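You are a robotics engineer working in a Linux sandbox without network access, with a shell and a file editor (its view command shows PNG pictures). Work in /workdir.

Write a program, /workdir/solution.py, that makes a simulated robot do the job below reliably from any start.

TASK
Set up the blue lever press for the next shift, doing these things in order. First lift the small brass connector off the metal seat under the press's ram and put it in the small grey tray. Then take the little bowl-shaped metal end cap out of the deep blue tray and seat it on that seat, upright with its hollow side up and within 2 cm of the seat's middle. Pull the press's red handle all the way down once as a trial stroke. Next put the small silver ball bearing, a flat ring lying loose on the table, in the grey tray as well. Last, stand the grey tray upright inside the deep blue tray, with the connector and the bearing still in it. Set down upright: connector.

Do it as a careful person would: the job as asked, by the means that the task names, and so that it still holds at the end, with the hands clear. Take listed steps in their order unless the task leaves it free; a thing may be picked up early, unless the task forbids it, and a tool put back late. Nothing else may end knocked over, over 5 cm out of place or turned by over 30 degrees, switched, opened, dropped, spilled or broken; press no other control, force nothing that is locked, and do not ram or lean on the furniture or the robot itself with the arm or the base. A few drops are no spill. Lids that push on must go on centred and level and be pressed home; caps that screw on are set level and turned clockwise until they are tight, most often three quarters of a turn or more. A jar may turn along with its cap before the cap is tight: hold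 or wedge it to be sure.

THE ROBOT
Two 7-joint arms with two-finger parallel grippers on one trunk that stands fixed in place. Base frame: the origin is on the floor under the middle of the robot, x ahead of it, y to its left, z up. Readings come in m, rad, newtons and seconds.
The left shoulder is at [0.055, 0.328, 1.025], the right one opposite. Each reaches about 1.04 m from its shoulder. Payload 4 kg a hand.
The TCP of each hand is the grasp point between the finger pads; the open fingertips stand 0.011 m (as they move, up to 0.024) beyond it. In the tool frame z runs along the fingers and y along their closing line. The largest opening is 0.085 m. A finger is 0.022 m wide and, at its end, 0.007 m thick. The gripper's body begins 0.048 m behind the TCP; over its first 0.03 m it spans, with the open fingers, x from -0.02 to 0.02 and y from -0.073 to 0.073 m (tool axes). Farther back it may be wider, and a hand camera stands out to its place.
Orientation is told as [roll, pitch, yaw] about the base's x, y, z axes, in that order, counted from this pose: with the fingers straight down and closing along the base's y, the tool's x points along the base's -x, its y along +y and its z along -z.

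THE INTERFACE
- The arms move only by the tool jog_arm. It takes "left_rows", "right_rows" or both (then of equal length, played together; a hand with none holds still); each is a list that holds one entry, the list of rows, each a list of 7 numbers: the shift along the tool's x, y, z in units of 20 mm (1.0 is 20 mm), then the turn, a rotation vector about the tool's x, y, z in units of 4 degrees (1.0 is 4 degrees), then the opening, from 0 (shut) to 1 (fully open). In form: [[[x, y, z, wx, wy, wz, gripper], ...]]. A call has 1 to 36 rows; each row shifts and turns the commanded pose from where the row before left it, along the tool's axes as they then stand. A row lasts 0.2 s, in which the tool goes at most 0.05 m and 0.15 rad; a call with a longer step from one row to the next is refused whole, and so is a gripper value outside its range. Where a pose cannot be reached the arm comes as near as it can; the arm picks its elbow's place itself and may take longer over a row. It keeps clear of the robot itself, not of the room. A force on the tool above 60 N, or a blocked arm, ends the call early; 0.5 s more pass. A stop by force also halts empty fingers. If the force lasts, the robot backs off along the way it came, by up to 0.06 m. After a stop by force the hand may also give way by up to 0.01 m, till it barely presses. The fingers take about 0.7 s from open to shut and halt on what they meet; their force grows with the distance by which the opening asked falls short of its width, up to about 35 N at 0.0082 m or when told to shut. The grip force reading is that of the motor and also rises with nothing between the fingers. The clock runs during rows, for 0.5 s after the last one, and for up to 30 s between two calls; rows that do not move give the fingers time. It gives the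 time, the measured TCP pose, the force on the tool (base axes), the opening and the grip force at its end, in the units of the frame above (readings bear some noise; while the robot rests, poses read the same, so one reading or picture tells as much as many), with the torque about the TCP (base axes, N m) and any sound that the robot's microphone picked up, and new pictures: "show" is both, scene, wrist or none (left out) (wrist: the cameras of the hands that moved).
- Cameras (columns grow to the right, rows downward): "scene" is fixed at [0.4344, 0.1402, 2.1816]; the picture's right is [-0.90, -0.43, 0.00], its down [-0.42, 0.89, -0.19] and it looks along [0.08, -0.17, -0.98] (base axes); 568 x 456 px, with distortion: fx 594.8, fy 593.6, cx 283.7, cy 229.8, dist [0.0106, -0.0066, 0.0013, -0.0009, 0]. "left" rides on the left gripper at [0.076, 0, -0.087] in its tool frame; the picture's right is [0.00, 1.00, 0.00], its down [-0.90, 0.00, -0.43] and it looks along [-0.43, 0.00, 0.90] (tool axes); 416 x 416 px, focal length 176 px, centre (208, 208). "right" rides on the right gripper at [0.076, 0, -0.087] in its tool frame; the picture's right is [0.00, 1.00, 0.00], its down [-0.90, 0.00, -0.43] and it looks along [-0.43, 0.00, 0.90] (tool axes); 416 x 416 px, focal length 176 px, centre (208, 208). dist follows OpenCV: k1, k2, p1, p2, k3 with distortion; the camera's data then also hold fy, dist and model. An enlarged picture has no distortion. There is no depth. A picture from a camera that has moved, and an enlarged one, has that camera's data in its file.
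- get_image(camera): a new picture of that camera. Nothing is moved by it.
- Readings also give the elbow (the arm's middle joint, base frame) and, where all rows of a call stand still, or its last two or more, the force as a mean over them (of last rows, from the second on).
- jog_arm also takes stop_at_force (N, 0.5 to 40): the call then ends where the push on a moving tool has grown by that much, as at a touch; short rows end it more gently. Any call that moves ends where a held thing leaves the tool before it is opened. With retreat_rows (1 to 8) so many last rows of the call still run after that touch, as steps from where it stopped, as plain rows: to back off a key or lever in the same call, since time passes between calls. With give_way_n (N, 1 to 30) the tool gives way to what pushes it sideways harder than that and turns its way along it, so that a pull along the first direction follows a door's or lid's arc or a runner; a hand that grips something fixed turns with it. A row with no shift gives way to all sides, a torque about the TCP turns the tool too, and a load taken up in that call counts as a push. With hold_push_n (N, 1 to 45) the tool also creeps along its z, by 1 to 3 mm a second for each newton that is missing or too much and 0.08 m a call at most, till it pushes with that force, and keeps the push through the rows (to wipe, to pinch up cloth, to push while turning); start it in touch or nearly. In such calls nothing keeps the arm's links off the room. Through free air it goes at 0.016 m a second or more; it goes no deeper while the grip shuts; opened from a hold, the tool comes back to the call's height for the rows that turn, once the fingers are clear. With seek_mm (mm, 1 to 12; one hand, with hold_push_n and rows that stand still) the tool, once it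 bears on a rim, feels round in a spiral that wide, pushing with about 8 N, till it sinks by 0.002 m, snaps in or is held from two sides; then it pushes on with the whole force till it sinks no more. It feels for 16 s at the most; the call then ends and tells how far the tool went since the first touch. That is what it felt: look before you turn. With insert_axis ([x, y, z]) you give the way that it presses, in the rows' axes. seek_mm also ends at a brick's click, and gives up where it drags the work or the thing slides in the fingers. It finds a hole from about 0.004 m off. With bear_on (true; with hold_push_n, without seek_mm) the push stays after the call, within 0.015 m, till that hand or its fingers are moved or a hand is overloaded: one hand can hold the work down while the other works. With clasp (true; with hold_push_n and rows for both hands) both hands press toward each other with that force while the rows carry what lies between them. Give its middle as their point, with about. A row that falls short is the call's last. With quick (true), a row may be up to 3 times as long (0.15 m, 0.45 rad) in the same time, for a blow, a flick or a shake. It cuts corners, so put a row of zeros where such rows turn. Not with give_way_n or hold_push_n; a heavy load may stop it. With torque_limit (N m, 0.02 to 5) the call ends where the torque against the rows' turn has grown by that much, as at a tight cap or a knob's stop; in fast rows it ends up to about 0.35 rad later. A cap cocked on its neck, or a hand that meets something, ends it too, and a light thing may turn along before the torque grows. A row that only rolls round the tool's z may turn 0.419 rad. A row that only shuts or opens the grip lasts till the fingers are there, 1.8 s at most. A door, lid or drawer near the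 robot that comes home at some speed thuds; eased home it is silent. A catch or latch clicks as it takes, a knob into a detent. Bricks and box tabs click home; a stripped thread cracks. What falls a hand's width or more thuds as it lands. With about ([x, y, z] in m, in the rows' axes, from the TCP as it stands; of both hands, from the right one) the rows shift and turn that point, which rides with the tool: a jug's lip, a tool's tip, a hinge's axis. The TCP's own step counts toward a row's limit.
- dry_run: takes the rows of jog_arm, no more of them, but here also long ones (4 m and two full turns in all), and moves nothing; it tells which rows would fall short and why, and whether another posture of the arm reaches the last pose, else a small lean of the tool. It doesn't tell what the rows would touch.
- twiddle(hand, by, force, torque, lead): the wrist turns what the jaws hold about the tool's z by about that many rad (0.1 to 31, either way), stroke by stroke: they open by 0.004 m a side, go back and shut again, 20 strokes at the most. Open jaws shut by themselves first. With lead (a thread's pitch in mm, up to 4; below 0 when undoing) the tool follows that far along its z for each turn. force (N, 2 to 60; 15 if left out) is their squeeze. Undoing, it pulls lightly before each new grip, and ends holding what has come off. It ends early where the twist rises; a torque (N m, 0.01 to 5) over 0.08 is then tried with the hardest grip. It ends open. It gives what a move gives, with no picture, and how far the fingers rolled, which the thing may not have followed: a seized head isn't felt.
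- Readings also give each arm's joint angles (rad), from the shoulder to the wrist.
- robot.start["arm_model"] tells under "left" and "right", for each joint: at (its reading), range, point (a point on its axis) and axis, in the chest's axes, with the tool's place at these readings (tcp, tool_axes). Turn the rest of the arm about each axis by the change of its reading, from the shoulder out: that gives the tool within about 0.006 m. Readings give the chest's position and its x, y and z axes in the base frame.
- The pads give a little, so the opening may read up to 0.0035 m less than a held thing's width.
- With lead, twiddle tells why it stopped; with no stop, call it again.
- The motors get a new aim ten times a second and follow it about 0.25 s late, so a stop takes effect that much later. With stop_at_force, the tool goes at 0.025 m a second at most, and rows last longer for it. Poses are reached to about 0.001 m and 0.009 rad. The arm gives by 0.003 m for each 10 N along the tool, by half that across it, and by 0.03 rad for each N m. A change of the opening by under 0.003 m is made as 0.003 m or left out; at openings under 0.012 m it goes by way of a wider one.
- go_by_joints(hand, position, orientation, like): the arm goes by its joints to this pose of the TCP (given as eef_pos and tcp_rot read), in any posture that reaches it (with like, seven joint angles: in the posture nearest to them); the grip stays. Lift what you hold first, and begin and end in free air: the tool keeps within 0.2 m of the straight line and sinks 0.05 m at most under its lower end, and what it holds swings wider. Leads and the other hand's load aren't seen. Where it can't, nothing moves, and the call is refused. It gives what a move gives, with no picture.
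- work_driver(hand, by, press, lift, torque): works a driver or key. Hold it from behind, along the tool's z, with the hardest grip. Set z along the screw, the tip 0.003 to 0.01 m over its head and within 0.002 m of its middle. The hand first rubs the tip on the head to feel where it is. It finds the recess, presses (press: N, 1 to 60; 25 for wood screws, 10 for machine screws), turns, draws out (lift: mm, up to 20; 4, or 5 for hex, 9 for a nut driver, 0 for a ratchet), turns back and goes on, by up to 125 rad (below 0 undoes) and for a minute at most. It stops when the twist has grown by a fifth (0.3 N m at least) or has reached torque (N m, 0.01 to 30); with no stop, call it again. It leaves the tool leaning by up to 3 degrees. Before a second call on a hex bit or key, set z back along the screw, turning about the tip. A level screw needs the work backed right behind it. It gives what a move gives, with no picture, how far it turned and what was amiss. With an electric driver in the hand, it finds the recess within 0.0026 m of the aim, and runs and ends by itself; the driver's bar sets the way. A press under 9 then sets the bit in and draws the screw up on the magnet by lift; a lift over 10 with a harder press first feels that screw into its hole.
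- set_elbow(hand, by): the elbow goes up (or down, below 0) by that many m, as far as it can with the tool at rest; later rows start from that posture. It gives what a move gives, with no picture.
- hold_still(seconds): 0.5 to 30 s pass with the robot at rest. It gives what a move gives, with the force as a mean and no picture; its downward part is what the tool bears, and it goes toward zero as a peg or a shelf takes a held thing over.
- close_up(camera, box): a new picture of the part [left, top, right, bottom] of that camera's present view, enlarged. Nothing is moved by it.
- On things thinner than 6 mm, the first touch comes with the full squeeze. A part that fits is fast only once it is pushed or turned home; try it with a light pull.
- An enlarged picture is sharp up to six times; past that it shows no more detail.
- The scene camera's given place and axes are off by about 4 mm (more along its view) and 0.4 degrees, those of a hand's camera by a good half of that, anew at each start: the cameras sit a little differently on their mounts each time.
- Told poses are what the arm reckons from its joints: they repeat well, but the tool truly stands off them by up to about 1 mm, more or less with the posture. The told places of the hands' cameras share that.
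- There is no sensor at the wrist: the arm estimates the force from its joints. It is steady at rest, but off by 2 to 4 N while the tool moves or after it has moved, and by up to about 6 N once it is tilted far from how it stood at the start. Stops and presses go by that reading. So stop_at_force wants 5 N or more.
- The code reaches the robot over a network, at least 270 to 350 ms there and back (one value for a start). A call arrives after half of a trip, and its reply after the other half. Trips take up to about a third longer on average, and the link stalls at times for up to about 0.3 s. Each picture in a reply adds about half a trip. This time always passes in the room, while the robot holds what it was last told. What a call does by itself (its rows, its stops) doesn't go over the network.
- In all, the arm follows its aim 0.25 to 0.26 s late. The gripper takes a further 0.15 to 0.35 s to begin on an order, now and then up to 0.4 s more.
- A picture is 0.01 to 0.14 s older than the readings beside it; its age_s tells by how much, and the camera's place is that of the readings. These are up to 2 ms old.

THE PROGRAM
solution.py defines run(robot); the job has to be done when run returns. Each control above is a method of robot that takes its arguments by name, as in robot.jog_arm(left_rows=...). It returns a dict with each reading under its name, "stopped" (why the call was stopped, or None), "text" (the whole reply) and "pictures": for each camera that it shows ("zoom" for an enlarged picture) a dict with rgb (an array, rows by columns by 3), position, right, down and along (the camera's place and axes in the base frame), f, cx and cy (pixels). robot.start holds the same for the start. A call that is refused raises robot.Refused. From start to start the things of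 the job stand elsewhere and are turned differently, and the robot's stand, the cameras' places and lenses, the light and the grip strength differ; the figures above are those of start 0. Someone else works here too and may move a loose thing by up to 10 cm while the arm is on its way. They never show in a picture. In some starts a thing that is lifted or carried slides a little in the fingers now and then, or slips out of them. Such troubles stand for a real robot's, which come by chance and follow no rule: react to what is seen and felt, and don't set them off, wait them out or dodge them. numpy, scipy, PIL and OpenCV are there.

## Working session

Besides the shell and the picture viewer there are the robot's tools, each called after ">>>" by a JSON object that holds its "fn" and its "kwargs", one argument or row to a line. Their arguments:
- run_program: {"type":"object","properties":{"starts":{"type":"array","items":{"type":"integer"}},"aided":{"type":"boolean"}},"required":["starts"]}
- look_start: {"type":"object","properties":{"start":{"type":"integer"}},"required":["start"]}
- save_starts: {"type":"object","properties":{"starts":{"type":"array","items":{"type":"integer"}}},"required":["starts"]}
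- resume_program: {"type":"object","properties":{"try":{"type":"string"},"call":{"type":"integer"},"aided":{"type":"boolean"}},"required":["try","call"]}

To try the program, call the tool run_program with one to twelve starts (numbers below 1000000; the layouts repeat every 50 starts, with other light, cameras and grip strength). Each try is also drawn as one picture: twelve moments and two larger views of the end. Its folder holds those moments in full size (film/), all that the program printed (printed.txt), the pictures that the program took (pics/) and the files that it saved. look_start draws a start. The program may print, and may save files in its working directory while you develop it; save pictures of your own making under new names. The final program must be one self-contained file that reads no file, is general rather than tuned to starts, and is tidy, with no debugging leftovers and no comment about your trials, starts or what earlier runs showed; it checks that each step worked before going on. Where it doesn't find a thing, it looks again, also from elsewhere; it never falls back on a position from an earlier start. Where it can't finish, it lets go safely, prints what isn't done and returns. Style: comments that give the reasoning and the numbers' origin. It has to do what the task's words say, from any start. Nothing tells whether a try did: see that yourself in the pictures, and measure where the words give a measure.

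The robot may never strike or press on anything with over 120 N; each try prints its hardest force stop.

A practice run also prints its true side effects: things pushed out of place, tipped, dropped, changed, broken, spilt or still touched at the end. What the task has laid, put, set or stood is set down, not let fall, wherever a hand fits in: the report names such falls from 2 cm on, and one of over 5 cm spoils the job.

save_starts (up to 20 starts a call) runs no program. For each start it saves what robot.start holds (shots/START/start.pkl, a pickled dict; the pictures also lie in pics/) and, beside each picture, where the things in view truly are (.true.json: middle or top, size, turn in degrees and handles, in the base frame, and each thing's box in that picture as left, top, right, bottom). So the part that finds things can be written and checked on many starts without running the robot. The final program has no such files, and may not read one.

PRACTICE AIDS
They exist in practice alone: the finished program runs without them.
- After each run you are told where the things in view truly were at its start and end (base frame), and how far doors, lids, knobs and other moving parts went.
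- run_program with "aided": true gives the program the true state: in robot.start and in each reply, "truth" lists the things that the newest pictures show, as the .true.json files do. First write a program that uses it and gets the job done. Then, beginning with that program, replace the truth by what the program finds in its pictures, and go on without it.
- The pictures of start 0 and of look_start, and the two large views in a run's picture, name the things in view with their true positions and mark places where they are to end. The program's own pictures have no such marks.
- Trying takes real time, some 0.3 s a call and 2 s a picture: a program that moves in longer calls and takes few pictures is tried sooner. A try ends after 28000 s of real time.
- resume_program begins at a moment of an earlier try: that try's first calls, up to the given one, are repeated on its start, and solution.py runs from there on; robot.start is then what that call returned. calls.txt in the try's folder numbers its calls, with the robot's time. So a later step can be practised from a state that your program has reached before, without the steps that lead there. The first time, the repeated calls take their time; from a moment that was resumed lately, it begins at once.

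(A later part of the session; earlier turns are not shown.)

```bash
cd /workdir && ls dev && wc -l dev/p*.py && cat dev/mk.sh && cat dev/p1_core.py
```

```text
bak1
bak2
base0.py
ed.py
fitprof.py
grid.py
k1.txt
k2.txt
kin0.py
load.py
logs.py
mk.sh
mont.py
p1_core.py
p2_rig.py
p3_vision.py
p4_plan.py
p5_job.py
refit.py
resume.txt
summ.sh
t_brass.py
t_cal.py
t_col.py
t_f3.py
t_f4.py
t_fall.py
t_fall2.py
t_k15.py
t_keep.py
t_kin.py
t_map.py
t_plan.py
t_prof.py
t_scene.py
t_state.py
t_strip.py
t_strip2.py
t_v.py
truth.py
x1.py
x2.py
x3.py
x4.py
x5.py
x5.txt
x6.py
x_debug.py
x_util.py
  426 dev/p1_core.py
  185 dev/p2_rig.py
  375 dev/p3_vision.py
  425 dev/p4_plan.py
  447 dev/p5_job.py
 1858 total
#!/bin/bash
cd /workdir/dev
if [ "$1" = final ]; then cat p[0-9]_*.py > ../solution.py; else cat p[0-9]_*.py x_debug.py > ../solution.py; fi
python -c "import ast;ast.parse(open('/workdir/solution.py').read())" && wc -l ../solution.py
import copy
import functools
import itertools
from collections import Counter, namedtuple

import cv2
import numpy as np
from scipy.spatial.transform import Rotation

# ---------------------------------------------------------------------------
# Sizes (m), measured on enlarged pictures of the equipment.  A place on the
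# table is (x, y, yaw).  The press's own axes start at the seat's middle, with
# x running from the press's front to its back and y to the left.
# ---------------------------------------------------------------------------
TABLE_Z = 0.750
TABLE_SPAN = np.array([[-0.55, -0.35], [0.22, 0.42]])   # in the press's axes
PLATE_Z, PLATE_HALF = 0.790, (0.090, 0.150)             # the press's base plate
SEAT_Z, SEAT_HALF, POCKET_HALF, SEAT_RIM = 0.810, 0.034, 0.026, 0.005
RAM_Z, RAM_RADIUS, RAM_FEED = 0.899, 0.011, 0.060       # feed: a radian of the lever
BEAM_LOW, BEAM_HIGH = np.array([-0.035, -0.150, 1.080]), np.array([0.065, 0.150, 1.130])
PIVOT = np.array([0.050, -0.040, 1.160])                # the lever's, axis along y
LEVER_REST = np.radians(25.6)                           # from upright
LEVER_SWEEP = np.radians(76.4)                          # till the ram bottoms in the cap
HANDLE_FROM, HANDLE_TO, HANDLE_RADIUS = 0.232, 0.322, 0.015    # along the lever

TRAY_HALF = {"blue": np.array([0.130, 0.095]), "grey": np.array([0.085, 0.065])}
TRAY_HEIGHT = {"blue": 0.110, "grey": 0.045}
TRAY_RIM, TRAY_FLOOR = 0.017, 0.007

# Round parts, as (radius, from height, to height) of each cylinder.
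PART_SHAPE = {
    "connector": [(0.0115, 0.0, 0.010), (0.0055, 0.010, 0.036)],
    "cap": [(0.0235, 0.0, 0.007), (0.019, 0.007, 0.016)],
    "bearing": [(0.011, 0.0, 0.007)],
}

UP = np.array([0.0, 0.0, 1.0])
TOOL_DOWN = np.diag([-1.0, 1.0, -1.0])   # the tool's axes at zero roll, pitch and yaw
MAX_OPENING = 0.085


class Setback(Exception):
    """A step did not go as planned; the caller looks again and tries anew."""


# ---------------------------------------------------------------------------
# Poses are 4 x 4 matrices, singly or stacked.
# ---------------------------------------------------------------------------
def unit(v):
    v = np.asarray(v, float)
    return v / np.linalg.norm(v, axis=-1, keepdims=True)


def wrap(angle, period=2 * np.pi):
    return (angle + period / 2) % period - period / 2


def turn(rotvec):
    rotvec = np.asarray(rotvec, float)
    return Rotation.from_rotvec(rotvec.reshape(-1, 3)).as_matrix().reshape(rotvec.shape + (3,))


def rotvec_of(R):
    return Rotation.from_matrix(R.reshape(-1, 3, 3)).as_rotvec().reshape(R.shape[:-1])


def pose(R=np.eye(3), p=np.zeros(3)):
    R, p = np.asarray(R, float), np.asarray(p, float)
    T = np.zeros(np.broadcast_shapes(R.shape[:-2], p.shape[:-1]) + (4, 4))
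    T[..., :3, :3], T[..., :3, 3], T[..., 3, 3] = R, p, 1.0
    return T


def standing(place, z=0.0):
    """The pose of an upright thing at (x, y, yaw) with its foot at height z."""
    place = np.asarray(place, float)
    return pose(turn(place[..., 2:3] * UP), place * [1, 1, 0] + z * UP)


def place_of(T):
    return np.array([T[0, 3], T[1, 3], np.arctan2(T[1, 0], T[0, 0])])


def apply(T, points):
    return np.asarray(points, float) @ np.swapaxes(T[..., :3, :3], -1, -2) + (
        T[..., None, :3, 3] if np.ndim(points) > 1 else T[..., :3, 3])


def shifted(T, by):
    return pose(T[..., :3, :3], T[..., :3, 3] + by)


def leaning(heading, lean, camera_up):
    """Tool axes with a level closing line and fingers that point down and toward a heading."""
    R = turn(heading * UP) @ turn([0.0, -lean, 0.0]) @ TOOL_DOWN
    return R @ np.diag([-1.0, -1.0, 1.0]) if camera_up else R


def between(A, B, step=0.02, angle=0.1):
    """Even poses on the straight way from A (left out) to B."""
    spin = rotvec_of(B[:3, :3] @ A[:3, :3].T)
    shift = B[:3, 3] - A[:3, 3]
    n = int(np.ceil(max(np.linalg.norm(shift) / step, np.linalg.norm(spin) / angle, 1e-6)))
    s = np.arange(1, n + 1)[:, None] / n
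    return pose(turn(s * spin) @ A[:3, :3], A[:3, 3] + s * shift)


def through(corners, step=0.02, angle=0.1):
    legs = [between(A, B, step, angle) for A, B in zip(corners[:-1], corners[1:])]
    return np.concatenate([corners[0][None]] + legs)


def polyline(corners, spacing):
    corners = np.asarray(corners, float)
    legs = [np.linspace(a, b, int(np.linalg.norm(b - a) / spacing) + 1, endpoint=False)
            for a, b in zip(corners[:-1], corners[1:])]
    return np.concatenate(legs + [corners[-1:]])


def rectangle(half, z):
    return np.array([[sx * half[0], sy * half[1], z]
                     for sx, sy in ((1, 1), (-1, 1), (-1, -1), (1, -1), (1, 1))])


def circle(radius, z, n):
    a = (np.arange(n) + 0.5) * 2 * np.pi / n
    return np.stack([radius * np.cos(a), radius * np.sin(a), np.full(n, z)], -1)


def box_corners(low, high):
    return np.array(list(itertools.product(*zip(low, high))))


def box_edges(low, high, spacing):
    corners = box_corners(low, high)
    return np.concatenate([polyline([a, b], spacing) for a, b in itertools.combinations(corners, 2)
                           if np.count_nonzero(a != b) == 1])


def grid(*axes):
    return np.stack(np.meshgrid(*axes, indexing="ij"), -1).reshape(-1, len(axes))


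# ---------------------------------------------------------------------------
# The arm's kinematics.  Predicting the joints lets a grip be chosen so that
# the whole carry stays clear of joint limits and of the furniture.
# ---------------------------------------------------------------------------
class Arm:
    def __init__(self, model, chest):
        self.at = np.array(model["at"])
        self.limits = np.array(model["range"])
        self.points = apply(chest, model["point"])
        self.axes = unit(model["axis"]) @ chest[:3, :3].T
        self.tool = chest @ pose(Rotation.from_matrix(np.array(model["tool_axes"]).T).as_matrix(),
                                 model["tcp"])
        cross = np.cross(np.eye(3), self.axes[:, None])
        self.cross, self.cross2 = cross, cross @ cross
        # With all joints at zero the arm stands straight up, and its axes alternate z, y, z ...
        straight, points, axes = (a[0] for a in self.forward(np.zeros((1, 7))))
        self.straight = straight[:3, :3]
        self.signs = np.sign(axes[:, 1] + axes[:, 2])
        self.shoulder = points[1]
        self.upper, self.fore = points[3, 2] - points[1, 2], points[5, 2] - points[3, 2]
        self.hand = straight[2, 3] - points[5, 2]

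    def forward(self, q):
        """Tool poses, and each joint's point and axis, for rows of joint angles."""
        R, t = np.eye(3)[None], np.zeros((1, 3))
        points, axes = np.empty((2, len(q), 7, 3))
        for i in range(7):
            points[:, i], axes[:, i] = R @ self.points[i] + t, R @ self.axes[i]
            a = (q[:, i] - self.at[i])[:, None, None]
            R = R @ (np.eye(3) + np.sin(a) * self.cross[i] + (1 - np.cos(a)) * self.cross2[i])
            t = points[:, i] - R @ self.points[i]
        return pose(R, t) @ self.tool, points, axes

    def solve(self, q, T, rounds=3):
        """Least joint motion to the pose T, which is also how jog_arm moves the elbow."""
        for _ in range(rounds):
            now, points, axes = self.forward(q)
            spin = 0.5 * np.cross(now[:, :3, :3], T[..., :3, :3], axis=-2).sum(-1)
            miss = np.concatenate([T[..., :3, 3] - now[:, :3, 3], spin], -1)
            J = np.concatenate([np.cross(axes, now[:, None, :3, 3] - points), axes], -1)
            pull = np.linalg.solve(np.swapaxes(J, 1, 2) @ J + 1e-5 * np.eye(6), miss[..., None])
            q = q + np.clip((J @ pull)[..., 0], -0.4, 0.4)
        return q, np.linalg.norm(miss, axis=-1)

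    def stretch(self, T):
        """How far the wrist is from the shoulder, as a share of the straight arm."""
        wrist = T[..., :3, 3] - self.hand * T[..., :3, 2]
        return np.linalg.norm(wrist - self.shoulder, axis=-1) / (self.upper + self.fore)

    def postures(self, T):
        """Joint angles that reach T: elbow up or to a side, shoulder and wrist either way."""
        line = T[:3, 3] - self.hand * T[:3, 2] - self.shoulder
        span = np.linalg.norm(line)
        bend = (span ** 2 - self.upper ** 2 - self.fore ** 2) / (2 * self.upper * self.fore)
        if abs(bend) >= 1:
            return np.zeros((0, 7))
        bend, along = np.arccos(bend), line / span
        rise = np.arcsin(self.fore * np.sin(bend) / span)
        out = turn(np.radians(np.arange(-75, 76, 15))[:, None] * along) @ unit(UP - along[2] * along)
        z = np.cos(rise) * along + np.sin(rise) * out
        x = np.sin(rise) * along - np.cos(rise) * out
        upper = np.stack([x, np.cross(z, x), z], -1)
        wrist = np.swapaxes(upper @ turn([0, bend, 0]), 1, 2) @ T[:3, :3] @ self.straight.T

        def both_ways(R):
            a = np.stack([np.arctan2(R[:, 1, 2], R[:, 0, 2]), np.arccos(np.clip(R[:, 2, 2], -1, 1)),
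                          np.arctan2(R[:, 2, 1], -R[:, 2, 0])], -1)
            return a, wrap(a * [1, -1, 1] + [np.pi, 0, np.pi])

        q = np.concatenate([np.column_stack([a, np.full(len(a), bend), b])
                            for a in both_ways(upper) for b in both_ways(wrist)])
        q, miss = self.solve(q * self.signs, T, 5)
        return q[(miss < 1e-3) & (self.slack(q) > 0)]

    def slack(self, q):
        return np.minimum(q - self.limits[:, 0], self.limits[:, 1] - q).min(-1)

    def track(self, q, path):
        """Joint angles (posture, step, joint) along a path, and which postures keep up with it."""
        steps, good = [], np.ones(len(q), bool)
        for T in path:
            q, miss = self.solve(q, T)
            steps.append(q)
            good &= miss < 2e-3
        return np.stack(steps, 1), good

    def balls(self, q):
        """Centres of balls of LINK_RADIUS that cover the upper arm and the forearm."""
        points = self.forward(q)[1]
        s = np.linspace(0, 1, 6)[:, None]
        return np.concatenate([points[:, None, 1] * (1 - s) + points[:, None, 3] * s,
                               points[:, None, 3] * (1 - s[1:]) + points[:, None, 5] * s[1:]], 1)


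LINK_RADIUS = 0.055


# ---------------------------------------------------------------------------
# The hand's shape in tool axes, measured on pictures from the other hand.
# ---------------------------------------------------------------------------
PAD_HALF, PAD_THICK, PAD_LONG = 0.011, 0.0065, 0.0375


def tip_reach(width):
    """How far the fingertips stand beyond the TCP; they swing forward as they shut."""
    return float(np.interp(width, [0.0, 0.020, 0.035, 0.050, 0.070, 0.085],
                           [0.0242, 0.0243, 0.0233, 0.0213, 0.0165, 0.011]))


def finger_outlines(width):
    """(y, z) corners and half width in x of one finger's pad, back, outer and inner link."""
    y, z = width / 2, tip_reach(width)
    knuckle = (0.063 + 0.12 * width, -0.068 - 0.29 * width)
    return [
        ([(y, z - PAD_LONG), (y, z), (y + PAD_THICK, z), (y + PAD_THICK, z - 0.007)], PAD_HALF),
        ([(y + PAD_THICK, z - 0.007), (y + 0.013, z - 0.010), (y + 0.013, z - 0.040)], PAD_HALF),
        ([(y, z - 0.040), (y + 0.013, z - 0.040), (y + 0.032, z - 0.046), knuckle, (0.042, -0.095)], 0.014),
        ([(y + 0.003, z - 0.045), (0.008, -0.078), (0.022, -0.085), (y + 0.016, z - 0.050)], 0.020),
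    ]


def finger_points(outline, half, spacing):
    line = polyline(outline, spacing)
    return [np.column_stack([np.full(len(line), x), side * line[:, 0], line[:, 1]])
            for side in (-1, 1) for x in (-half, half)]


CAMERA_AT, CAMERA_ALONG = np.array([0.076, 0.0, -0.087]), np.array([-0.43, 0.0, 0.90])
PALM = ([-0.018, -0.030, -0.100], [0.018, 0.030, -0.048])
HAND_BODY = np.concatenate([
    box_edges(*PALM, 0.012),
    box_edges([-0.055, -0.016, -0.122], [-0.030, 0.016, -0.085], 0.006),    # box opposite the camera
    apply(pose(turn([0, np.radians(-25.5), 0]), [0.083, 0, -0.099]),        # camera
          box_edges([-0.012, -0.016, -0.013], [0.012, 0.016, 0.013], 0.006)),
    polyline([[0.037, 0, -0.123], [0.072, 0, -0.107]], 0.006),              # its bracket
    box_edges([0.035, -0.045, -0.168], [0.081, 0.045, -0.143], 0.010),      # housing on the wrist
    circle(0.039, -0.102, 28),
])
WRIST_BALLS = np.array([[0, 0, z, 0.040] for z in np.arange(-0.135, -0.27, -0.015)] + [[0, 0, -0.31, 0.060]])


@functools.lru_cache(maxsize=32)
def hand_cloud(width):
    """Points on the fingers, which may come near a floor, and balls on all the rest."""
    parts = [np.concatenate(finger_points(*o, 0.006)) for o in finger_outlines(width)]
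    rest = np.concatenate(parts[2:] + [HAND_BODY])
    return np.concatenate(parts[:2]), np.concatenate([np.column_stack([rest, np.zeros(len(rest))]), WRIST_BALLS])


def thing_cloud(name):
    if name in TRAY_HALF:
        return np.concatenate([polyline(rectangle(TRAY_HALF[name], z), 0.01) for z in (0, TRAY_HEIGHT[name])])
    return np.concatenate([circle(r, z, 12) for r, *heights in PART_SHAPE[name] for z in heights])


# How a part may come to rest after a fall, against the spot under its middle: the
# connector on its hexagon's edge and its barb, the cap hollow side down.
FALLEN = {"connector": pose(turn([0, np.radians(103), 0]), [-0.0175, 0, 0.0125]),
          "cap": pose(turn([0, np.pi, 0]), [0, 0, 0.016])}


def upright(T):
    return T[2, 2] > 0.9


def height_of(name):
    return thing_cloud(name)[:, 2].max()


def middle_of(name, T):
    return apply(T, height_of(name) / 2 * UP)


def radius_of(name):
    return np.linalg.norm(thing_cloud(name) - height_of(name) / 2 * UP, axis=1).max()


# ---------------------------------------------------------------------------
# Where everything stands, and how near a hand or an arm comes to it.
# ---------------------------------------------------------------------------
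def box_distance(points, low, high):
    d = np.maximum(np.float32(low) - points, points - np.float32(high))
    x, y, z = d[..., 0], d[..., 1], d[..., 2]
    outside = np.sqrt(np.maximum(x, 0) ** 2 + np.maximum(y, 0) ** 2 + np.maximum(z, 0) ** 2)
    return outside + np.minimum(np.maximum(np.maximum(x, y), z), 0)


def rod_distance(points, a, b, radius):
    d, line = points - np.float32(a), np.float32(np.subtract(b, a))
    d = d - np.clip(d @ line / (line @ line), 0, 1)[..., None] * line
    return np.sqrt(np.einsum("...i,...i", d, d)) - radius


def lever_point(angle, reach):
    return PIVOT + reach * np.array([-np.sin(angle), 0.0, np.cos(angle)])


class Bench:
    """The press's pose and each loose thing's (origin at the middle of its foot)."""

    def __init__(self, press):
        self.press, self.things = press, {}
        self.lever = LEVER_REST   # None for the hand that works it
        self.guest = None         # balls (x, y, z, radius) on the other arm while that stays at the bench

    def but(self, **changes):
        other = copy.copy(self)
        vars(other).update(changes)
        return other

    def without(self, *names):
        return self.but(things={n: T for n, T in self.things.items() if n not in names})

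    def having(self, name, T):
        return self.but(things={**self.things, name: T})

    def on_table(self, points, margin=0.0):
        local = apply(np.linalg.inv(self.press), points)[..., :2]
        return np.all((local > TABLE_SPAN[0] + margin) & (local < TABLE_SPAN[1] - margin), -1)

    def level(self, spots):
        """The height of what a small thing would rest on at each of these spots."""
        def within(T, half):
            return np.all(np.abs((spots - T[:2, 3]) @ T[:2, :2]) < half, -1)

        z = np.where(within(self.press, PLATE_HALF), PLATE_Z, TABLE_Z)
        z[within(self.press, SEAT_HALF)] = SEAT_Z
        for name, half in TRAY_HALF.items():
            if name in self.things:
                z[within(self.things[name], half)] = self.things[name][2, 3] + TRAY_FLOOR
        return z

    def distance(self, points, floors=True):
        """From each point to the nearest solid; floors are what things stand on."""
        def local(T):
            return (points - np.float32(T[:3, 3])) @ np.float32(T[:3, :3])

        points = np.float32(points)
        p = local(self.press)
        mirrored = np.stack([p[..., 0], np.abs(p[..., 1]), p[..., 2]], -1)
        ram_z = RAM_Z - RAM_FEED * ((self.lever or LEVER_REST) - LEVER_REST)
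        found = [
            box_distance(p, (-PLATE_HALF[0], -PLATE_HALF[1], 0), (*PLATE_HALF, PLATE_Z - (0 if floors else 0.005))),
            box_distance(p, BEAM_LOW, BEAM_HIGH + 0.012 * UP),                 # with its nuts
            box_distance(p, (-0.012, -0.057, 1.1), (0.075, 0.027, 1.215)),     # head and ram's top
            rod_distance(mirrored, (0.015, 0.12, PLATE_Z), (0.015, 0.12, 1.1), 0.013),
            rod_distance(p, (0, 0, ram_z + RAM_RADIUS / 2), (0, 0, 1.1), RAM_RADIUS),
            TABLE_SPAN[1, 0] - p[..., 0],                                      # conveyor and its posts
        ]
        if self.lever:
            found.append(rod_distance(p, PIVOT, lever_point(self.lever, HANDLE_TO), HANDLE_RADIUS))
        if self.guest is not None:
            found += [np.linalg.norm(points - ball[:3], axis=-1) - ball[3] for ball in np.float32(self.guest)]
        if floors:
            found.append(p[..., 2] - TABLE_Z - TRAY_FLOOR)
            found.append(box_distance(p, (-SEAT_HALF, -SEAT_HALF, 0), (SEAT_HALF, SEAT_HALF, SEAT_Z + SEAT_RIM)))
        for name, T in self.things.items():
            p = local(T)
            if name in TRAY_HALF:
                half = TRAY_HALF[name]
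                inside = np.minimum(half[0] - np.abs(p[..., 0]), half[1] - np.abs(p[..., 1])) - TRAY_RIM
                outer = box_distance(p, (*-half, -1), (*half, TRAY_HEIGHT[name]))
                found.append(np.where(inside > 0, np.hypot(inside, np.maximum(outer, 0)), outer))
            else:
                r, top = PART_SHAPE[name][0][0], PART_SHAPE[name][-1][2]
                found.append(box_distance(p, (-r, -r, 0), (r, r, top)))
        return np.min(found, 0)

    def sight(self, eyes, points):
        """How narrowly the line of sight from each eye to its point misses everything."""
        s = np.linspace(0.2, 1.0, 12)[:, None]
        return self.distance(eyes[:, None] * s + (points[..., None, :] + 0.01 * UP) * (1 - s), False).min(1)

    def room(self, poses, width, load=None):
        """The least gap at each tool pose; load holds points of a carried thing in tool axes."""
        fingers, rest = hand_cloud(width)
        if load is not None:
            fingers = np.concatenate([fingers, load])
        gaps = []
        for part in np.array_split(poses, len(poses) // 64 + 1):
            gaps.append(np.minimum(self.distance(apply(part, fingers), False).min(-1),
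                                   (self.distance(apply(part, rest[:, :3])) - rest[:, 3]).min(-1)))
        return np.concatenate(gaps)
```

```bash
cd /workdir && cat dev/p4_plan.py
```

```text
# ---------------------------------------------------------------------------
# Planning.  A leg takes a thing up with one grip and sets it down elsewhere.
# The ram leaves room only for a leaning hand and the deep tray only for an
# upright one, so a thing may need a stop on the table between two legs.
# ---------------------------------------------------------------------------
Grip = namedtuple("Grip", "tool bite cost")   # tool: the hand's pose in the thing's axes
# approach and retreat are the empty hand's corners, carry those from the lift to the set-down.
Leg = namedtuple("Leg", "hand grip joints approach carry retreat cost final")

# What the jaws may take: its width, the openings with which it is approached and let go, and the
# heights between which the pads bear on it.
Bite = namedtuple("Bite", "width wide loose low top")
BITES = {
    "connector": Bite(0.011, 0.032, 0.024, 0.012, 0.036),    # the barb, above the hexagon
    "cap": Bite(0.036, 0.056, 0.056, 0.007, 0.016),          # the cup; let go wider than the 48 mm flange
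    "cap wall": Bite(0.009, 0.018, 0.018, 0.011, 0.016),     # with one pad's corner in the hollow
    "bearing": Bite(0.022, 0.042, 0.032, 0.001, 0.005),      # low down, or a pad may ride up over it
    "grey": Bite(0.017, 0.036, 0.025, 0.033, 0.045),         # the lip of a wall
    "upturned flange": Bite(0.047, 0.064, 0.064, 0.008, 0.016),
    "lying barb": Bite(0.011, 0.026, 0.024, 0.0015, 0.013),
    "lying hexagon": Bite(0.023, 0.036, 0.034, 0.004, 0.016),
    "lying length": Bite(0.0375, 0.052, 0.048, 0.0015, 0.016),
}
LOOK_GAP = 0.04      # the last look is taken this far before a grip or a set-down
TIGHT_ROOM = 0.003   # least gap at a grip or a set-down; the grey tray in the blue one leaves 4.5 mm
CARRY_ROOM = 0.025
SPINS = standing(np.radians(np.arange(0, 360, 10))[:, None] * UP)


def pad_points(width):
    tip = tip_reach(width)
    return grid(np.linspace(-PAD_HALF, PAD_HALF, 23), [0.0], np.linspace(tip - PAD_LONG, tip, 38))


def level_grips(kind, frames=SPINS[:1], extra_cost=0.0):
    """Grips that close along a frame's y and put the middle of what the pads cover on its z axis."""
    bite, grips = BITES[kind], []
    for lean, camera_up in itertools.product(np.radians([0, 10, 20, 30, 40, 45, 50, 55, 60, 65]), (False, True)):
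        R = leaning(0.0, lean, camera_up)
        face = pad_points(bite.width) @ R.T
        rise = bite.low - face[:, 2].min() - (0.5 * PAD_HALF * np.sin(lean) if kind == "grey" else 0.0)
        tool = pose(R, [-face[face[:, 2] + rise < bite.top, 0].mean(), 0.0, rise])
        # An upright hand bites best, and a camera under a leaning hand sees things too flatly.
        cost = 0.6 * lean if camera_up else 1.2 * lean + 5 * max(0.0, lean - 0.4)
        cost += extra_cost + 4 * lean * (kind == "bearing")   # so flat a thing gets only a leaning pad's corner
        grips += [Grip(frame @ tool, bite, cost) for frame in frames]
    return grips


def grips_on(name, fallen=False):
    if name == "grey":
        x, y = TRAY_HALF[name] - TRAY_RIM / 2
        return level_grips(name, standing([(-x, 0, np.pi / 2), (-x, 0, -np.pi / 2), (0, -y, 0), (0, -y, np.pi)]))
    if name == "bearing":   # with a short bite too, for when it lies against something
        return level_grips(name) + level_grips(name, standing([(-0.006, 0, 0)]), 1.5)[:8]
    if name == "cap" and not fallen:   # in a corner there is room only for a pinch of its wall
        pinches = level_grips("cap wall", standing([(0, -0.015, 0), (0, 0.015, 0)]), 3.0)
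        return level_grips(name) + [grip for grip in pinches if grip.tool[2, 2] > -0.9]
    if not fallen:
        return level_grips(name)
    floor = np.linalg.inv(FALLEN[name])
    if name == "cap":
        return level_grips("upturned flange", [floor])
    # Only a grip from the barb's tip can stand the connector up.  The others fetch it out of a tight spot.
    grips = (level_grips("lying hexagon", floor @ standing([(-0.012, 0, 0)]), 1.0)
             + level_grips("lying length", floor @ standing([(-0.001, 0, np.pi / 2), (-0.001, 0, -np.pi / 2)]), 2.0))
    for grip in level_grips("lying barb", floor @ standing([(0, 0, np.pi)])):
        spare = apply(grip.tool, pad_points(grip.bite.width))[:, 2].min() - BITES[name].low
        grips.append(grip._replace(tool=shifted(grip.tool, -spare * floor[:3, 0] / floor[2, 0])))
    return grips


def alike(name, poses):
    """All the poses in which a thing looks the same."""
    return (poses.reshape(-1, 1, 4, 4) @ (SPINS[::18] if name in TRAY_HALF else SPINS)).reshape(-1, 4, 4)


def riders(bench, name):
    """The thing and whatever lies in it."""
    if name not in TRAY_HALF or name not in bench.things:
        return [name]
    return [name] + [n for n in bench.things if n not in (name, "blue") and lies_in(bench, n, name)]


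def lies_in(bench, name, tray):
    local = apply(np.linalg.inv(bench.things[tray]), bench.things[name][:3, 3])
    return bool(np.all(np.abs(local[:2]) < TRAY_HALF[tray] - TRAY_RIM + 0.005) and local[2] > 0)


def in_press(bench, tools):
    local = (tools[..., :2, 3] - bench.press[:2, 3]) @ bench.press[:2, :2]
    return np.all(np.abs(local) < PLATE_HALF, -1, keepdims=True)


def backed_off(bench, tools, by):
    """Poses on the way out: straight up, but in the press 1 cm up and then back along the fingers."""
    first = min(by, 0.01)
    return shifted(tools, first * UP + (by - first) * np.where(in_press(bench, tools), -tools[..., :3, 2], UP))


def way_out(bench, tool, width, load, room, least):
    """Corners from a grip or a set-down to the nearest pose that has this much room, or None."""
    reaches = np.array([r for r in np.arange(0.01, 0.22, 0.01)])
    poses = np.array([backed_off(bench, tool, r) for r in reaches])
    gaps = bench.room(poses, width, load)
    free = np.flatnonzero((gaps >= room) & (reaches > least - 1e-6))
    return [poses[0], poses[free[0]]] if len(free) and gaps[:free[0] + 1].min() >= TIGHT_ROOM else None


def way_across(bench, A, B, width, load):
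    """The lowest clear corners between two poses: straight, over the trays, or round the press's front."""
    top = max(A[2, 3], B[2, 3])
    middle = pose(turn(rotvec_of(B[:3, :3] @ A[:3, :3].T) / 2) @ A[:3, :3], (A[:3, 3] + B[:3, 3]) / 2)
    for aside, extra in itertools.product((0.0, 0.08, 0.16), (None, 0.0, 0.04, 0.08, 0.12)):
        corners = [shifted(middle, -aside * bench.press[:3, 0])]
        if extra is not None:
            corners = [shifted(T, (top + extra - T[2, 3]) * UP) for T in (A, corners[0], B)]
        path = through([A, *corners, B], 0.02, 0.15)
        if all(bench.room(part, width, load).min() >= CARRY_ROOM - 0.004 for part in (path[::4], path)):
            return corners
    return None


def best_posture(rig, hand, path, bench, joints=None):
    """The joint angles from which the arm best follows a path, and a cost; None if it cannot."""
    arm = rig.arms[hand]
    starts = arm.postures(path[0]) if joints is None else joints[None]
    least = JOINT_SLACK if joints is None else min(JOINT_SLACK, arm.slack(joints) / 2)
    if not len(starts) or arm.stretch(path).max() > 0.985:
        return None
    q, good = arm.track(starts, path)
    slack = arm.slack(q).min(1)
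    good &= slack > least
    if not good.any():
        return None
    q, slack = q[good], slack[good]
    room = rig.arm_room(hand, q[:, ::2].reshape(-1, 7), bench).reshape(len(q), -1).min(1)
    # Joints that race mean a nearly straight wrist or shoulder, where the prediction is poor.
    racing = np.abs(np.diff(q, axis=1)).max((1, 2))
    cost = (ramp(slack, 0.45, JOINT_SLACK) + ramp(room, 0.06, 0.01) + 2 * ramp(racing, 0.2, 0.5)
            + 0.04 * np.abs(q[:, 0] - rig.joints(hand)).sum(1) + np.where((room < 0.01) | (racing > 0.5), np.inf, 0))
    return (q[cost.argmin(), 0], cost.min()) if np.isfinite(cost.min()) else None


def end_costs(rig, bench, name, things, grip, width, load):
    """For each hand, the cost of holding a thing at each of these poses; infinite where it cannot."""
    tools = things @ grip.tool
    stretch = {hand: arm.stretch(tools) for hand, arm in rig.arms.items()}
    costs = {hand: np.where((s > 0.3) & (s < 0.97), ramp(s, 0.85, 0.97) + ramp(s, 0.5, 0.3), np.inf)
             for hand, s in stretch.items()}
    near = np.isfinite(np.minimum(*costs.values())) & (np.abs(tools[:, 2, 1]) < 0.1) & (tools[:, 2, 2] < -0.3)
    shared = np.full(len(tools), np.inf)
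    if near.any():
        room = bench.room(tools[near], width, load)
        # Fingers may come near the floor, but not under the thing's lowest point.
        lowest = apply(things[near], thing_cloud(name))[..., 2].min(1)
        room[apply(tools[near], hand_cloud(width)[0])[..., 2].min(1) < lowest + 0.0005] = 0.0
        sight = bench.sight(apply(backed_off(bench, tools[near], LOOK_GAP), CAMERA_AT), things[near, :3, 3])
        shared[near] = np.where(room < TIGHT_ROOM, np.inf, 2 * ramp(room, 0.014, 0.0) + ramp(sight, 0.012, 0.0))
    return {hand: cost + shared for hand, cost in costs.items()}


def plan_leg(rig, bench, name, goals, goal_costs, held=None, patience=40):
    """The best leg to one of the goal poses, or None.  held: (hand, grip) if the thing is in a hand."""
    grips = [held[1]] if held else grips_on(name, not upright(bench.things[name]))
    clear = bench.without(*riders(bench, name))
    around = bench if name == "grey" else clear
    sources = alike(name, bench.things[name])
    options = []
    for grip in grips:
        load = apply(np.linalg.inv(grip.tool), thing_cloud(name))
        if held:
            sources = (rig.aim[held[0]] @ np.linalg.inv(grip.tool))[None]
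            takes = {held[0]: np.zeros(1)}
        else:
            takes = end_costs(rig, around, name, sources, grip, grip.bite.wide, None)
        if not any(np.isfinite(cost).any() for cost in takes.values()):
            continue
        puts = end_costs(rig, clear, name, goals, grip, grip.bite.loose, load)
        for hand, take in takes.items():
            # The first joint turns the hand for free as it sweeps from one place to the other.
            def twist(poses):
                out = poses[:, :2, 3] - rig.arms[hand].shoulder[:2]
                return np.arctan2(poses[:, 1, 1], poses[:, 0, 1]) - np.arctan2(out[:, 1], out[:, 0])

            turning = np.abs(wrap(twist(goals @ grip.tool) - twist(sources @ grip.tool)[:, None]))
            cost = grip.cost + take[:, None] + puts[hand] + goal_costs + 0.3 * turning
            # Each further choice with the same hand and grip counts for less, so that others get their turn.
            for rank in range(8):
                i, j = np.unravel_index(cost.argmin(), cost.shape)
                if np.isfinite(cost[i, j]):
                    options.append((cost[i, j], hand, grip, load, sources[i], goals[j]))
                cost[i] += 0.1
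                cost[:, j] += 0.1
                cost[i, j] = np.inf

    # A thing that touches a wall is eased off it as it is lifted.
    asides = np.concatenate([np.zeros((1, 3)), circle(0.006, 0.0, 16)])
    gaps = clear.distance(apply(sources[0], thing_cloud(name)) + asides[:, None] + 0.01 * UP, False).min(1)
    aside = asides[np.minimum(gaps, 0.005).argmax()]
    best = None
    for cost, hand, grip, load, source, goal in sorted(options, key=lambda option: option[0])[:patience]:
        if best and cost > best.cost - 0.5:
            break
        take, put, (width, wide, loose) = source @ grip.tool, goal @ grip.tool, grip.bite[:3]
        approach = [] if held else way_out(around, take, wide, None, SWING_ROOM + 0.01, 0.10)
        lift = way_out(clear, shifted(take, aside), width, load, CARRY_ROOM, 0.01 if held else LOOK_GAP)
        lower = way_out(clear, put, width, load, CARRY_ROOM, LOOK_GAP)
        retreat = way_out(clear.having(name, goal) if name == "grey" else clear, put, loose, None, SWING_ROOM + 0.01, 0.10)
        if approach is None or not (lift and lower and retreat):
            continue
        across = way_across(clear, lift[-1], lower[-1], width, load)
        if across is None:
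            continue
        approach, carry = [*approach[::-1], take], [*lift, *across, *lower[::-1], put]
        posture = best_posture(rig, hand, through(approach + carry + retreat, 0.04, 0.15), clear,
                               rig.joints(hand) if held else None)
        if posture and (best is None or cost + posture[1] < best.cost):
            best = Leg(hand, grip, posture[0], approach, carry, retreat, cost + posture[1], True)
    return best


def resting_places(rig, bench, name):
    """Free spots on the table, the roomiest and handiest first; each as the poses that fit there."""
    clear = bench.without(*riders(bench, name))
    outline = thing_cloud(name)
    size = np.linalg.norm(outline[:, :2], axis=1).min()
    local = grid(*(np.arange(a, b, 0.02) for a, b in TABLE_SPAN.T), [TABLE_Z])
    spots = apply(bench.press, local)
    room = clear.distance(spots, False) - size
    far = np.array([np.linalg.norm((spots - arm.shoulder)[:, :2], axis=1) for arm in rig.arms.values()])
    cost = (2 * ramp(room, 0.10, 0.02) + ramp(np.abs(far - 0.6), 0.04, 0.15).sum(0)
            + np.linalg.norm(spots - bench.things[name][:3, 3], axis=1) + ~bench.on_table(spots, size + 0.08)
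            + np.where(bench.on_table(spots, size + 0.02) & (room > 0.02), 0.0, np.inf))
    # The cap waits near the press; the tray keeps out of the hand's way to it.
    to_press = np.linalg.norm(local[:, :2], axis=1)
    cost += 3 * ramp(to_press, 0.35, 0.2) if name == "grey" else to_press
    while np.isfinite(cost.min()):
        spot = spots[cost.argmin()]
        poses = pose(bench.press[:3, :3], spot) @ SPINS
        edge = apply(poses, outline)
        fits = bench.on_table(edge, 0.015).all(1) & (clear.distance(edge, False).min(1) > 0.02)
        cost[np.linalg.norm(spots - spot, axis=1) < (0.05 if fits.any() else 0.01)] = np.inf
        if fits.any():
            yield poses[fits]


def plan_transfer(rig, bench, name, held=None, must_stop=False):
    """The next leg: to the goal if that can be done well, else to a place from which it can."""
    if name == "grey" and lies_in(bench, "cap", "blue"):   # it will be out by the time the tray goes in
        bench = bench.without("cap")
    fallen = not upright(bench.things[name])
    goals = goals_for(bench, name) if not fallen else righting_goals(rig, bench, name)
    best = None if must_stop else plan_leg(rig, bench, name, *goals, held)
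    stop_cost = 3.0   # a second grip is worth it only where the direct leg is cramped
    for count, stops in enumerate(itertools.islice(resting_places(rig, bench, name), 25)):
        if best and (count >= 3 or best.cost < stop_cost + 1.5 or fallen):
            break
        for stops in (stops[k::3] @ FALLEN[name] for k in range(3)) if fallen else [stops]:
            first = plan_leg(rig, bench, name, stops, 0.0, held, 12 + 4 * count)
            there = first and bench.without(*riders(bench, name)).having(name, first.carry[-1] @ np.linalg.inv(first.grip.tool))
            second = first and plan_leg(rig, there, name, *goals, None, 12)
            if second and (best is None or stop_cost + max(first.cost, second.cost) < best.cost):
                best = first._replace(cost=stop_cost + max(first.cost, second.cost), final=False)
    return best and best._replace(final=best.final and not fallen)


def goals_for(bench, name):
    """The poses in which a thing may end, and a cost for each."""
    if name == "cap":
        return alike(name, shifted(bench.press, SEAT_Z * UP)), 0.0
    if name == "grey":
        # Off the middle, to leave room at one end for the finger outside the wall.
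        return alike(name, bench.things["blue"]) @ pose(p=[0.0227, 0, TRAY_FLOOR]), 0.0
    # The connector keeps off the tray's ends, where a finger will come in to carry the tray.
    x = np.linspace(-0.024, 0.024, 5) if name == "connector" else np.linspace(-0.045, 0.045, 5)
    spots = grid(x, [-0.022, 0.0, 0.022], [TRAY_FLOOR])
    goals = alike(name, bench.things["grey"] @ pose(p=spots))
    return goals, np.repeat(10 * np.linalg.norm(spots[:, :2], axis=1) * (name == "connector"), len(SPINS))


def righting_goals(rig, bench, name):
    """Where a fallen part is set on its foot again, and a cost for each pose."""
    if name == "connector":
        return np.concatenate([SPINS[:0], *itertools.islice(resting_places(rig, bench, name), 4)]), 0.0
    # One grip cannot turn the cap over by more than 130 degrees.  So it is stood on its flange's
    # edge, well past its balance at 75 degrees, and sinks flat as the fingers open.  This is
    # done at the front of the press's plate, where the hand has room to hang over the edge.
    tilts, flange = np.radians([50, 55, 60]), PART_SHAPE["cap"][0][0]
    on_edge = pose(turn(np.outer(tilts, [0, -1, 0])), np.outer(flange * np.sin(tilts), UP))
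    spots = bench.press @ pose(p=grid([-0.05], [-0.10, -0.07, 0.07, 0.10], [PLATE_Z]))
    goals = alike(name, spots)[:, None] @ on_edge
    return goals.reshape(-1, 4, 4), np.tile(6 * (tilts - tilts[0]), len(goals))


def plan_peek(rig, bench, point):
    """The hand and joint angles from which a hand's camera best sees a point."""
    turns = np.concatenate([SPINS @ pose(leaning(0.0, lean, True)) for lean in np.radians([0, 25, 45, 60])])
    tools = np.concatenate([pose(p=point) @ turns @ pose(p=-CAMERA_AT - far * CAMERA_ALONG) for far in (0.26, 0.34)])
    eyes = apply(tools, CAMERA_AT)
    cost = (3 * ramp(bench.sight(eyes, point), 0.04, 0.0) + 2 * np.linalg.norm(eyes - point, axis=1)
            - unit(eyes - point)[:, 2] + np.where(bench.room(tools, MAX_OPENING) > 0.055, 0.0, np.inf))
    options = [(cost[i] + ramp(stretch, 0.85, 0.97) + 0.1 * np.linalg.norm(rig.tool(hand)[:3, 3] - point), hand, i)
               for hand, arm in rig.arms.items() for i, stretch in enumerate(arm.stretch(tools))
               if 0.4 < stretch < 0.97 and np.isfinite(cost[i])]
    best = None
    for cost, hand, i in sorted(options)[:40]:
        posture = best_posture(rig, hand, tools[[i, i]], bench)
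        if posture and (best is None or cost + posture[1] < best[0]):
            best = (cost + posture[1], hand, posture[0])
    if best is None:
        raise Setback("no place to look from was found")
    return best[1:]


GRIP_REACH = 0.285   # where the handle is held, along the lever


def stroke_poses(press, fingers, follow, flip, angles):
    """Tool poses on the handle.  The fingers' direction turns by a share of the lever's turn."""
    z = turn(np.outer(follow * (LEVER_REST - angles), [0, 1, 0])) @ fingers
    along = np.column_stack([-np.sin(angles), np.zeros(len(angles)), np.cos(angles)])
    y = flip * unit(np.cross(z, along))
    return press @ pose(np.stack([np.cross(y, z), y, z], -1), PIVOT + GRIP_REACH * along - 0.006 * z)


def plan_stroke(rig, bench, hands=HANDS):
    """The cost, the hand, its joints before the handle and stroke_poses' settings; None if there is no way.

    The hand comes from the side as far as it can: a finger then lies on top of the
    handle and presses it down, so the stroke does not depend on friction.
    """
    bench = bench.but(lever=None)
    angles = LEVER_REST + np.linspace(0, LEVER_SWEEP + 0.06, 16)
    lever = np.column_stack([-np.sin(angles), np.zeros(len(angles)), np.cos(angles)]) @ bench.press[:3, :3].T
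    options = []
    for hand, side, dip, follow, flip in itertools.product(hands, np.radians([-75, -60, -45, -30, 30, 45, 60, 75]),
                                                           np.radians([-15, 0, 15, 30]), (0.0, 0.3), (1, -1)):
        style = (turn(side * UP) @ [np.cos(dip), 0, -np.sin(dip)], follow, flip)
        arc = stroke_poses(bench.press, *style, angles)
        # Held too aslant, the handle's end would foul the fingers' links.
        slant = np.abs((arc[:, :3, 2] * lever).sum(1)).max()
        path = np.concatenate([through([arc[0] @ pose(p=-0.10 * UP), arc[0]]), arc[1:]])
        stretch = rig.arms[hand].stretch(path).max()
        if slant < 0.65 and stretch < 0.97:
            options.append((2 * np.cos(side) + slant + ramp(stretch, 0.85, 0.97), hand, style, path))
    best = None
    for cost, hand, style, path in sorted(options, key=lambda option: option[0]):
        if best and cost > best[0] - 0.2:
            break
        if bench.room(path[-1:], 2 * HANDLE_RADIUS)[0] > 0.02 and bench.room(path[:-8], MAX_OPENING).min() > CARRY_ROOM:
            posture = best_posture(rig, hand, path, bench)
            if posture and (best is None or cost + posture[1] < best[0]):
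                best = (cost + posture[1], hand, posture[0], style)
    return best


FORK = 0.029   # an opening that clears the ram by 3.5 mm a side and overlaps the cap's top by as much


def plan_stripping(rig, bench):
    """The stroke's plan, and for the other hand its joints, its waiting pose and its pose over the cap.

    The ram is a tight fit in the cap and would take it up along with it.  So the other
    hand's fingertips straddle the ram, 1 mm over the cap, while the ram is drawn out.
    """
    down = bench.without("cap").but(lever=LEVER_REST + LEVER_SWEEP)
    tips = np.array([[x, 0, tip_reach(FORK)] for x in (-PAD_HALF, PAD_HALF)])
    forks = []
    for lean, camera_up in itertools.product(np.radians(np.arange(50, 76, 2.5)), (True, False)):
        R = leaning(0.0, lean, camera_up)
        lowest = min(tips @ R.T, key=lambda tip: tip[2])
        forks.append(bench.press @ SPINS @ pose(R, (SEAT_Z + height_of("cap") + 0.001) * UP - lowest))
    forks = np.concatenate(forks)
    forks = forks[down.room(forks, FORK) > 0.002]
    waits = backed_off(bench, forks, 0.07)
    room = down.room(waits, FORK)
    options = [(2 * ramp(room[i], 0.035, 0.01) + ramp(stretch, 0.85, 0.97) + (forks[i, 2, 0] < 0), hand, i)
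               for hand, arm in rig.arms.items() for i, stretch in enumerate(arm.stretch(forks))
               if 0.3 < stretch < 0.975 and room[i] > 0.01]
    alone = {hand: plan_stroke(rig, bench, [hand]) for hand in HANDS}
    best = None
    for cost, hand, i in sorted(option for option in options if alone[TWIN[option[1]]])[:60]:
        if best and cost + alone[TWIN[hand]][0] > best[0] - 0.5:
            continue
        path = through([waits[i], backed_off(bench, forks[i], 0.01), forks[i]])
        posture = best_posture(rig, hand, path, down)
        if posture:
            q = rig.arms[hand].track(posture[0][None], path)[0][0]
            both = np.concatenate([rig.as_guest(hand, q[0]), rig.as_guest(hand, q[-1])])
            stroke = plan_stroke(rig, bench.but(guest=both), [TWIN[hand]])
            if stroke and (best is None or cost + posture[1] + stroke[0] < best[0]):
                best = (cost + posture[1] + stroke[0], stroke, (q[0], forks[i]))
    return best and best[1:]


HANGING_Z = RAM_Z - 0.011   # the foot of a cap that is stuck on the raised ram


def hangs(bench, name):
    return name == "cap" and bench.things[name][2, 3] > (SEAT_Z + HANGING_Z) / 2


def plan_unhanging(rig, bench):
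    """A leg that draws the cap down off the ram and puts it back on the seat, or None."""
    clear, (_, wide, loose, _, _) = bench.without("cap"), BITES["cap"]
    seats, rise = goals_for(bench, "cap")[0], (HANGING_Z - SEAT_Z) * UP
    options = []
    for grip in level_grips("cap"):
        high, low = (end_costs(rig, clear, "cap", shifted(seats, by), grip, wide, None) for by in (rise, 0.0))
        options += [(grip.cost + high[hand][i] + low[hand][i], hand, grip, seat @ grip.tool)
                    for hand in HANDS for i, seat in enumerate(seats) if np.isfinite(high[hand][i] + low[hand][i])]
    for cost, hand, grip, put in sorted(options, key=lambda option: option[0])[:60]:
        take = shifted(put, rise)
        approach = way_out(clear, take, wide, None, SWING_ROOM + 0.01, 0.10)
        retreat = way_out(clear, put, loose, None, SWING_ROOM + 0.01, 0.10)
        if approach and retreat:
            approach = [*approach[::-1], take]
            carry = [shifted(take, -0.02 * UP), backed_off(bench, put, LOOK_GAP), backed_off(bench, put, 0.01), put]
            posture = best_posture(rig, hand, through(approach + carry + retreat, 0.04, 0.15), clear)
            if posture:
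                return Leg(hand, grip, posture[0], approach, carry, retreat, cost, True)
    return None
```

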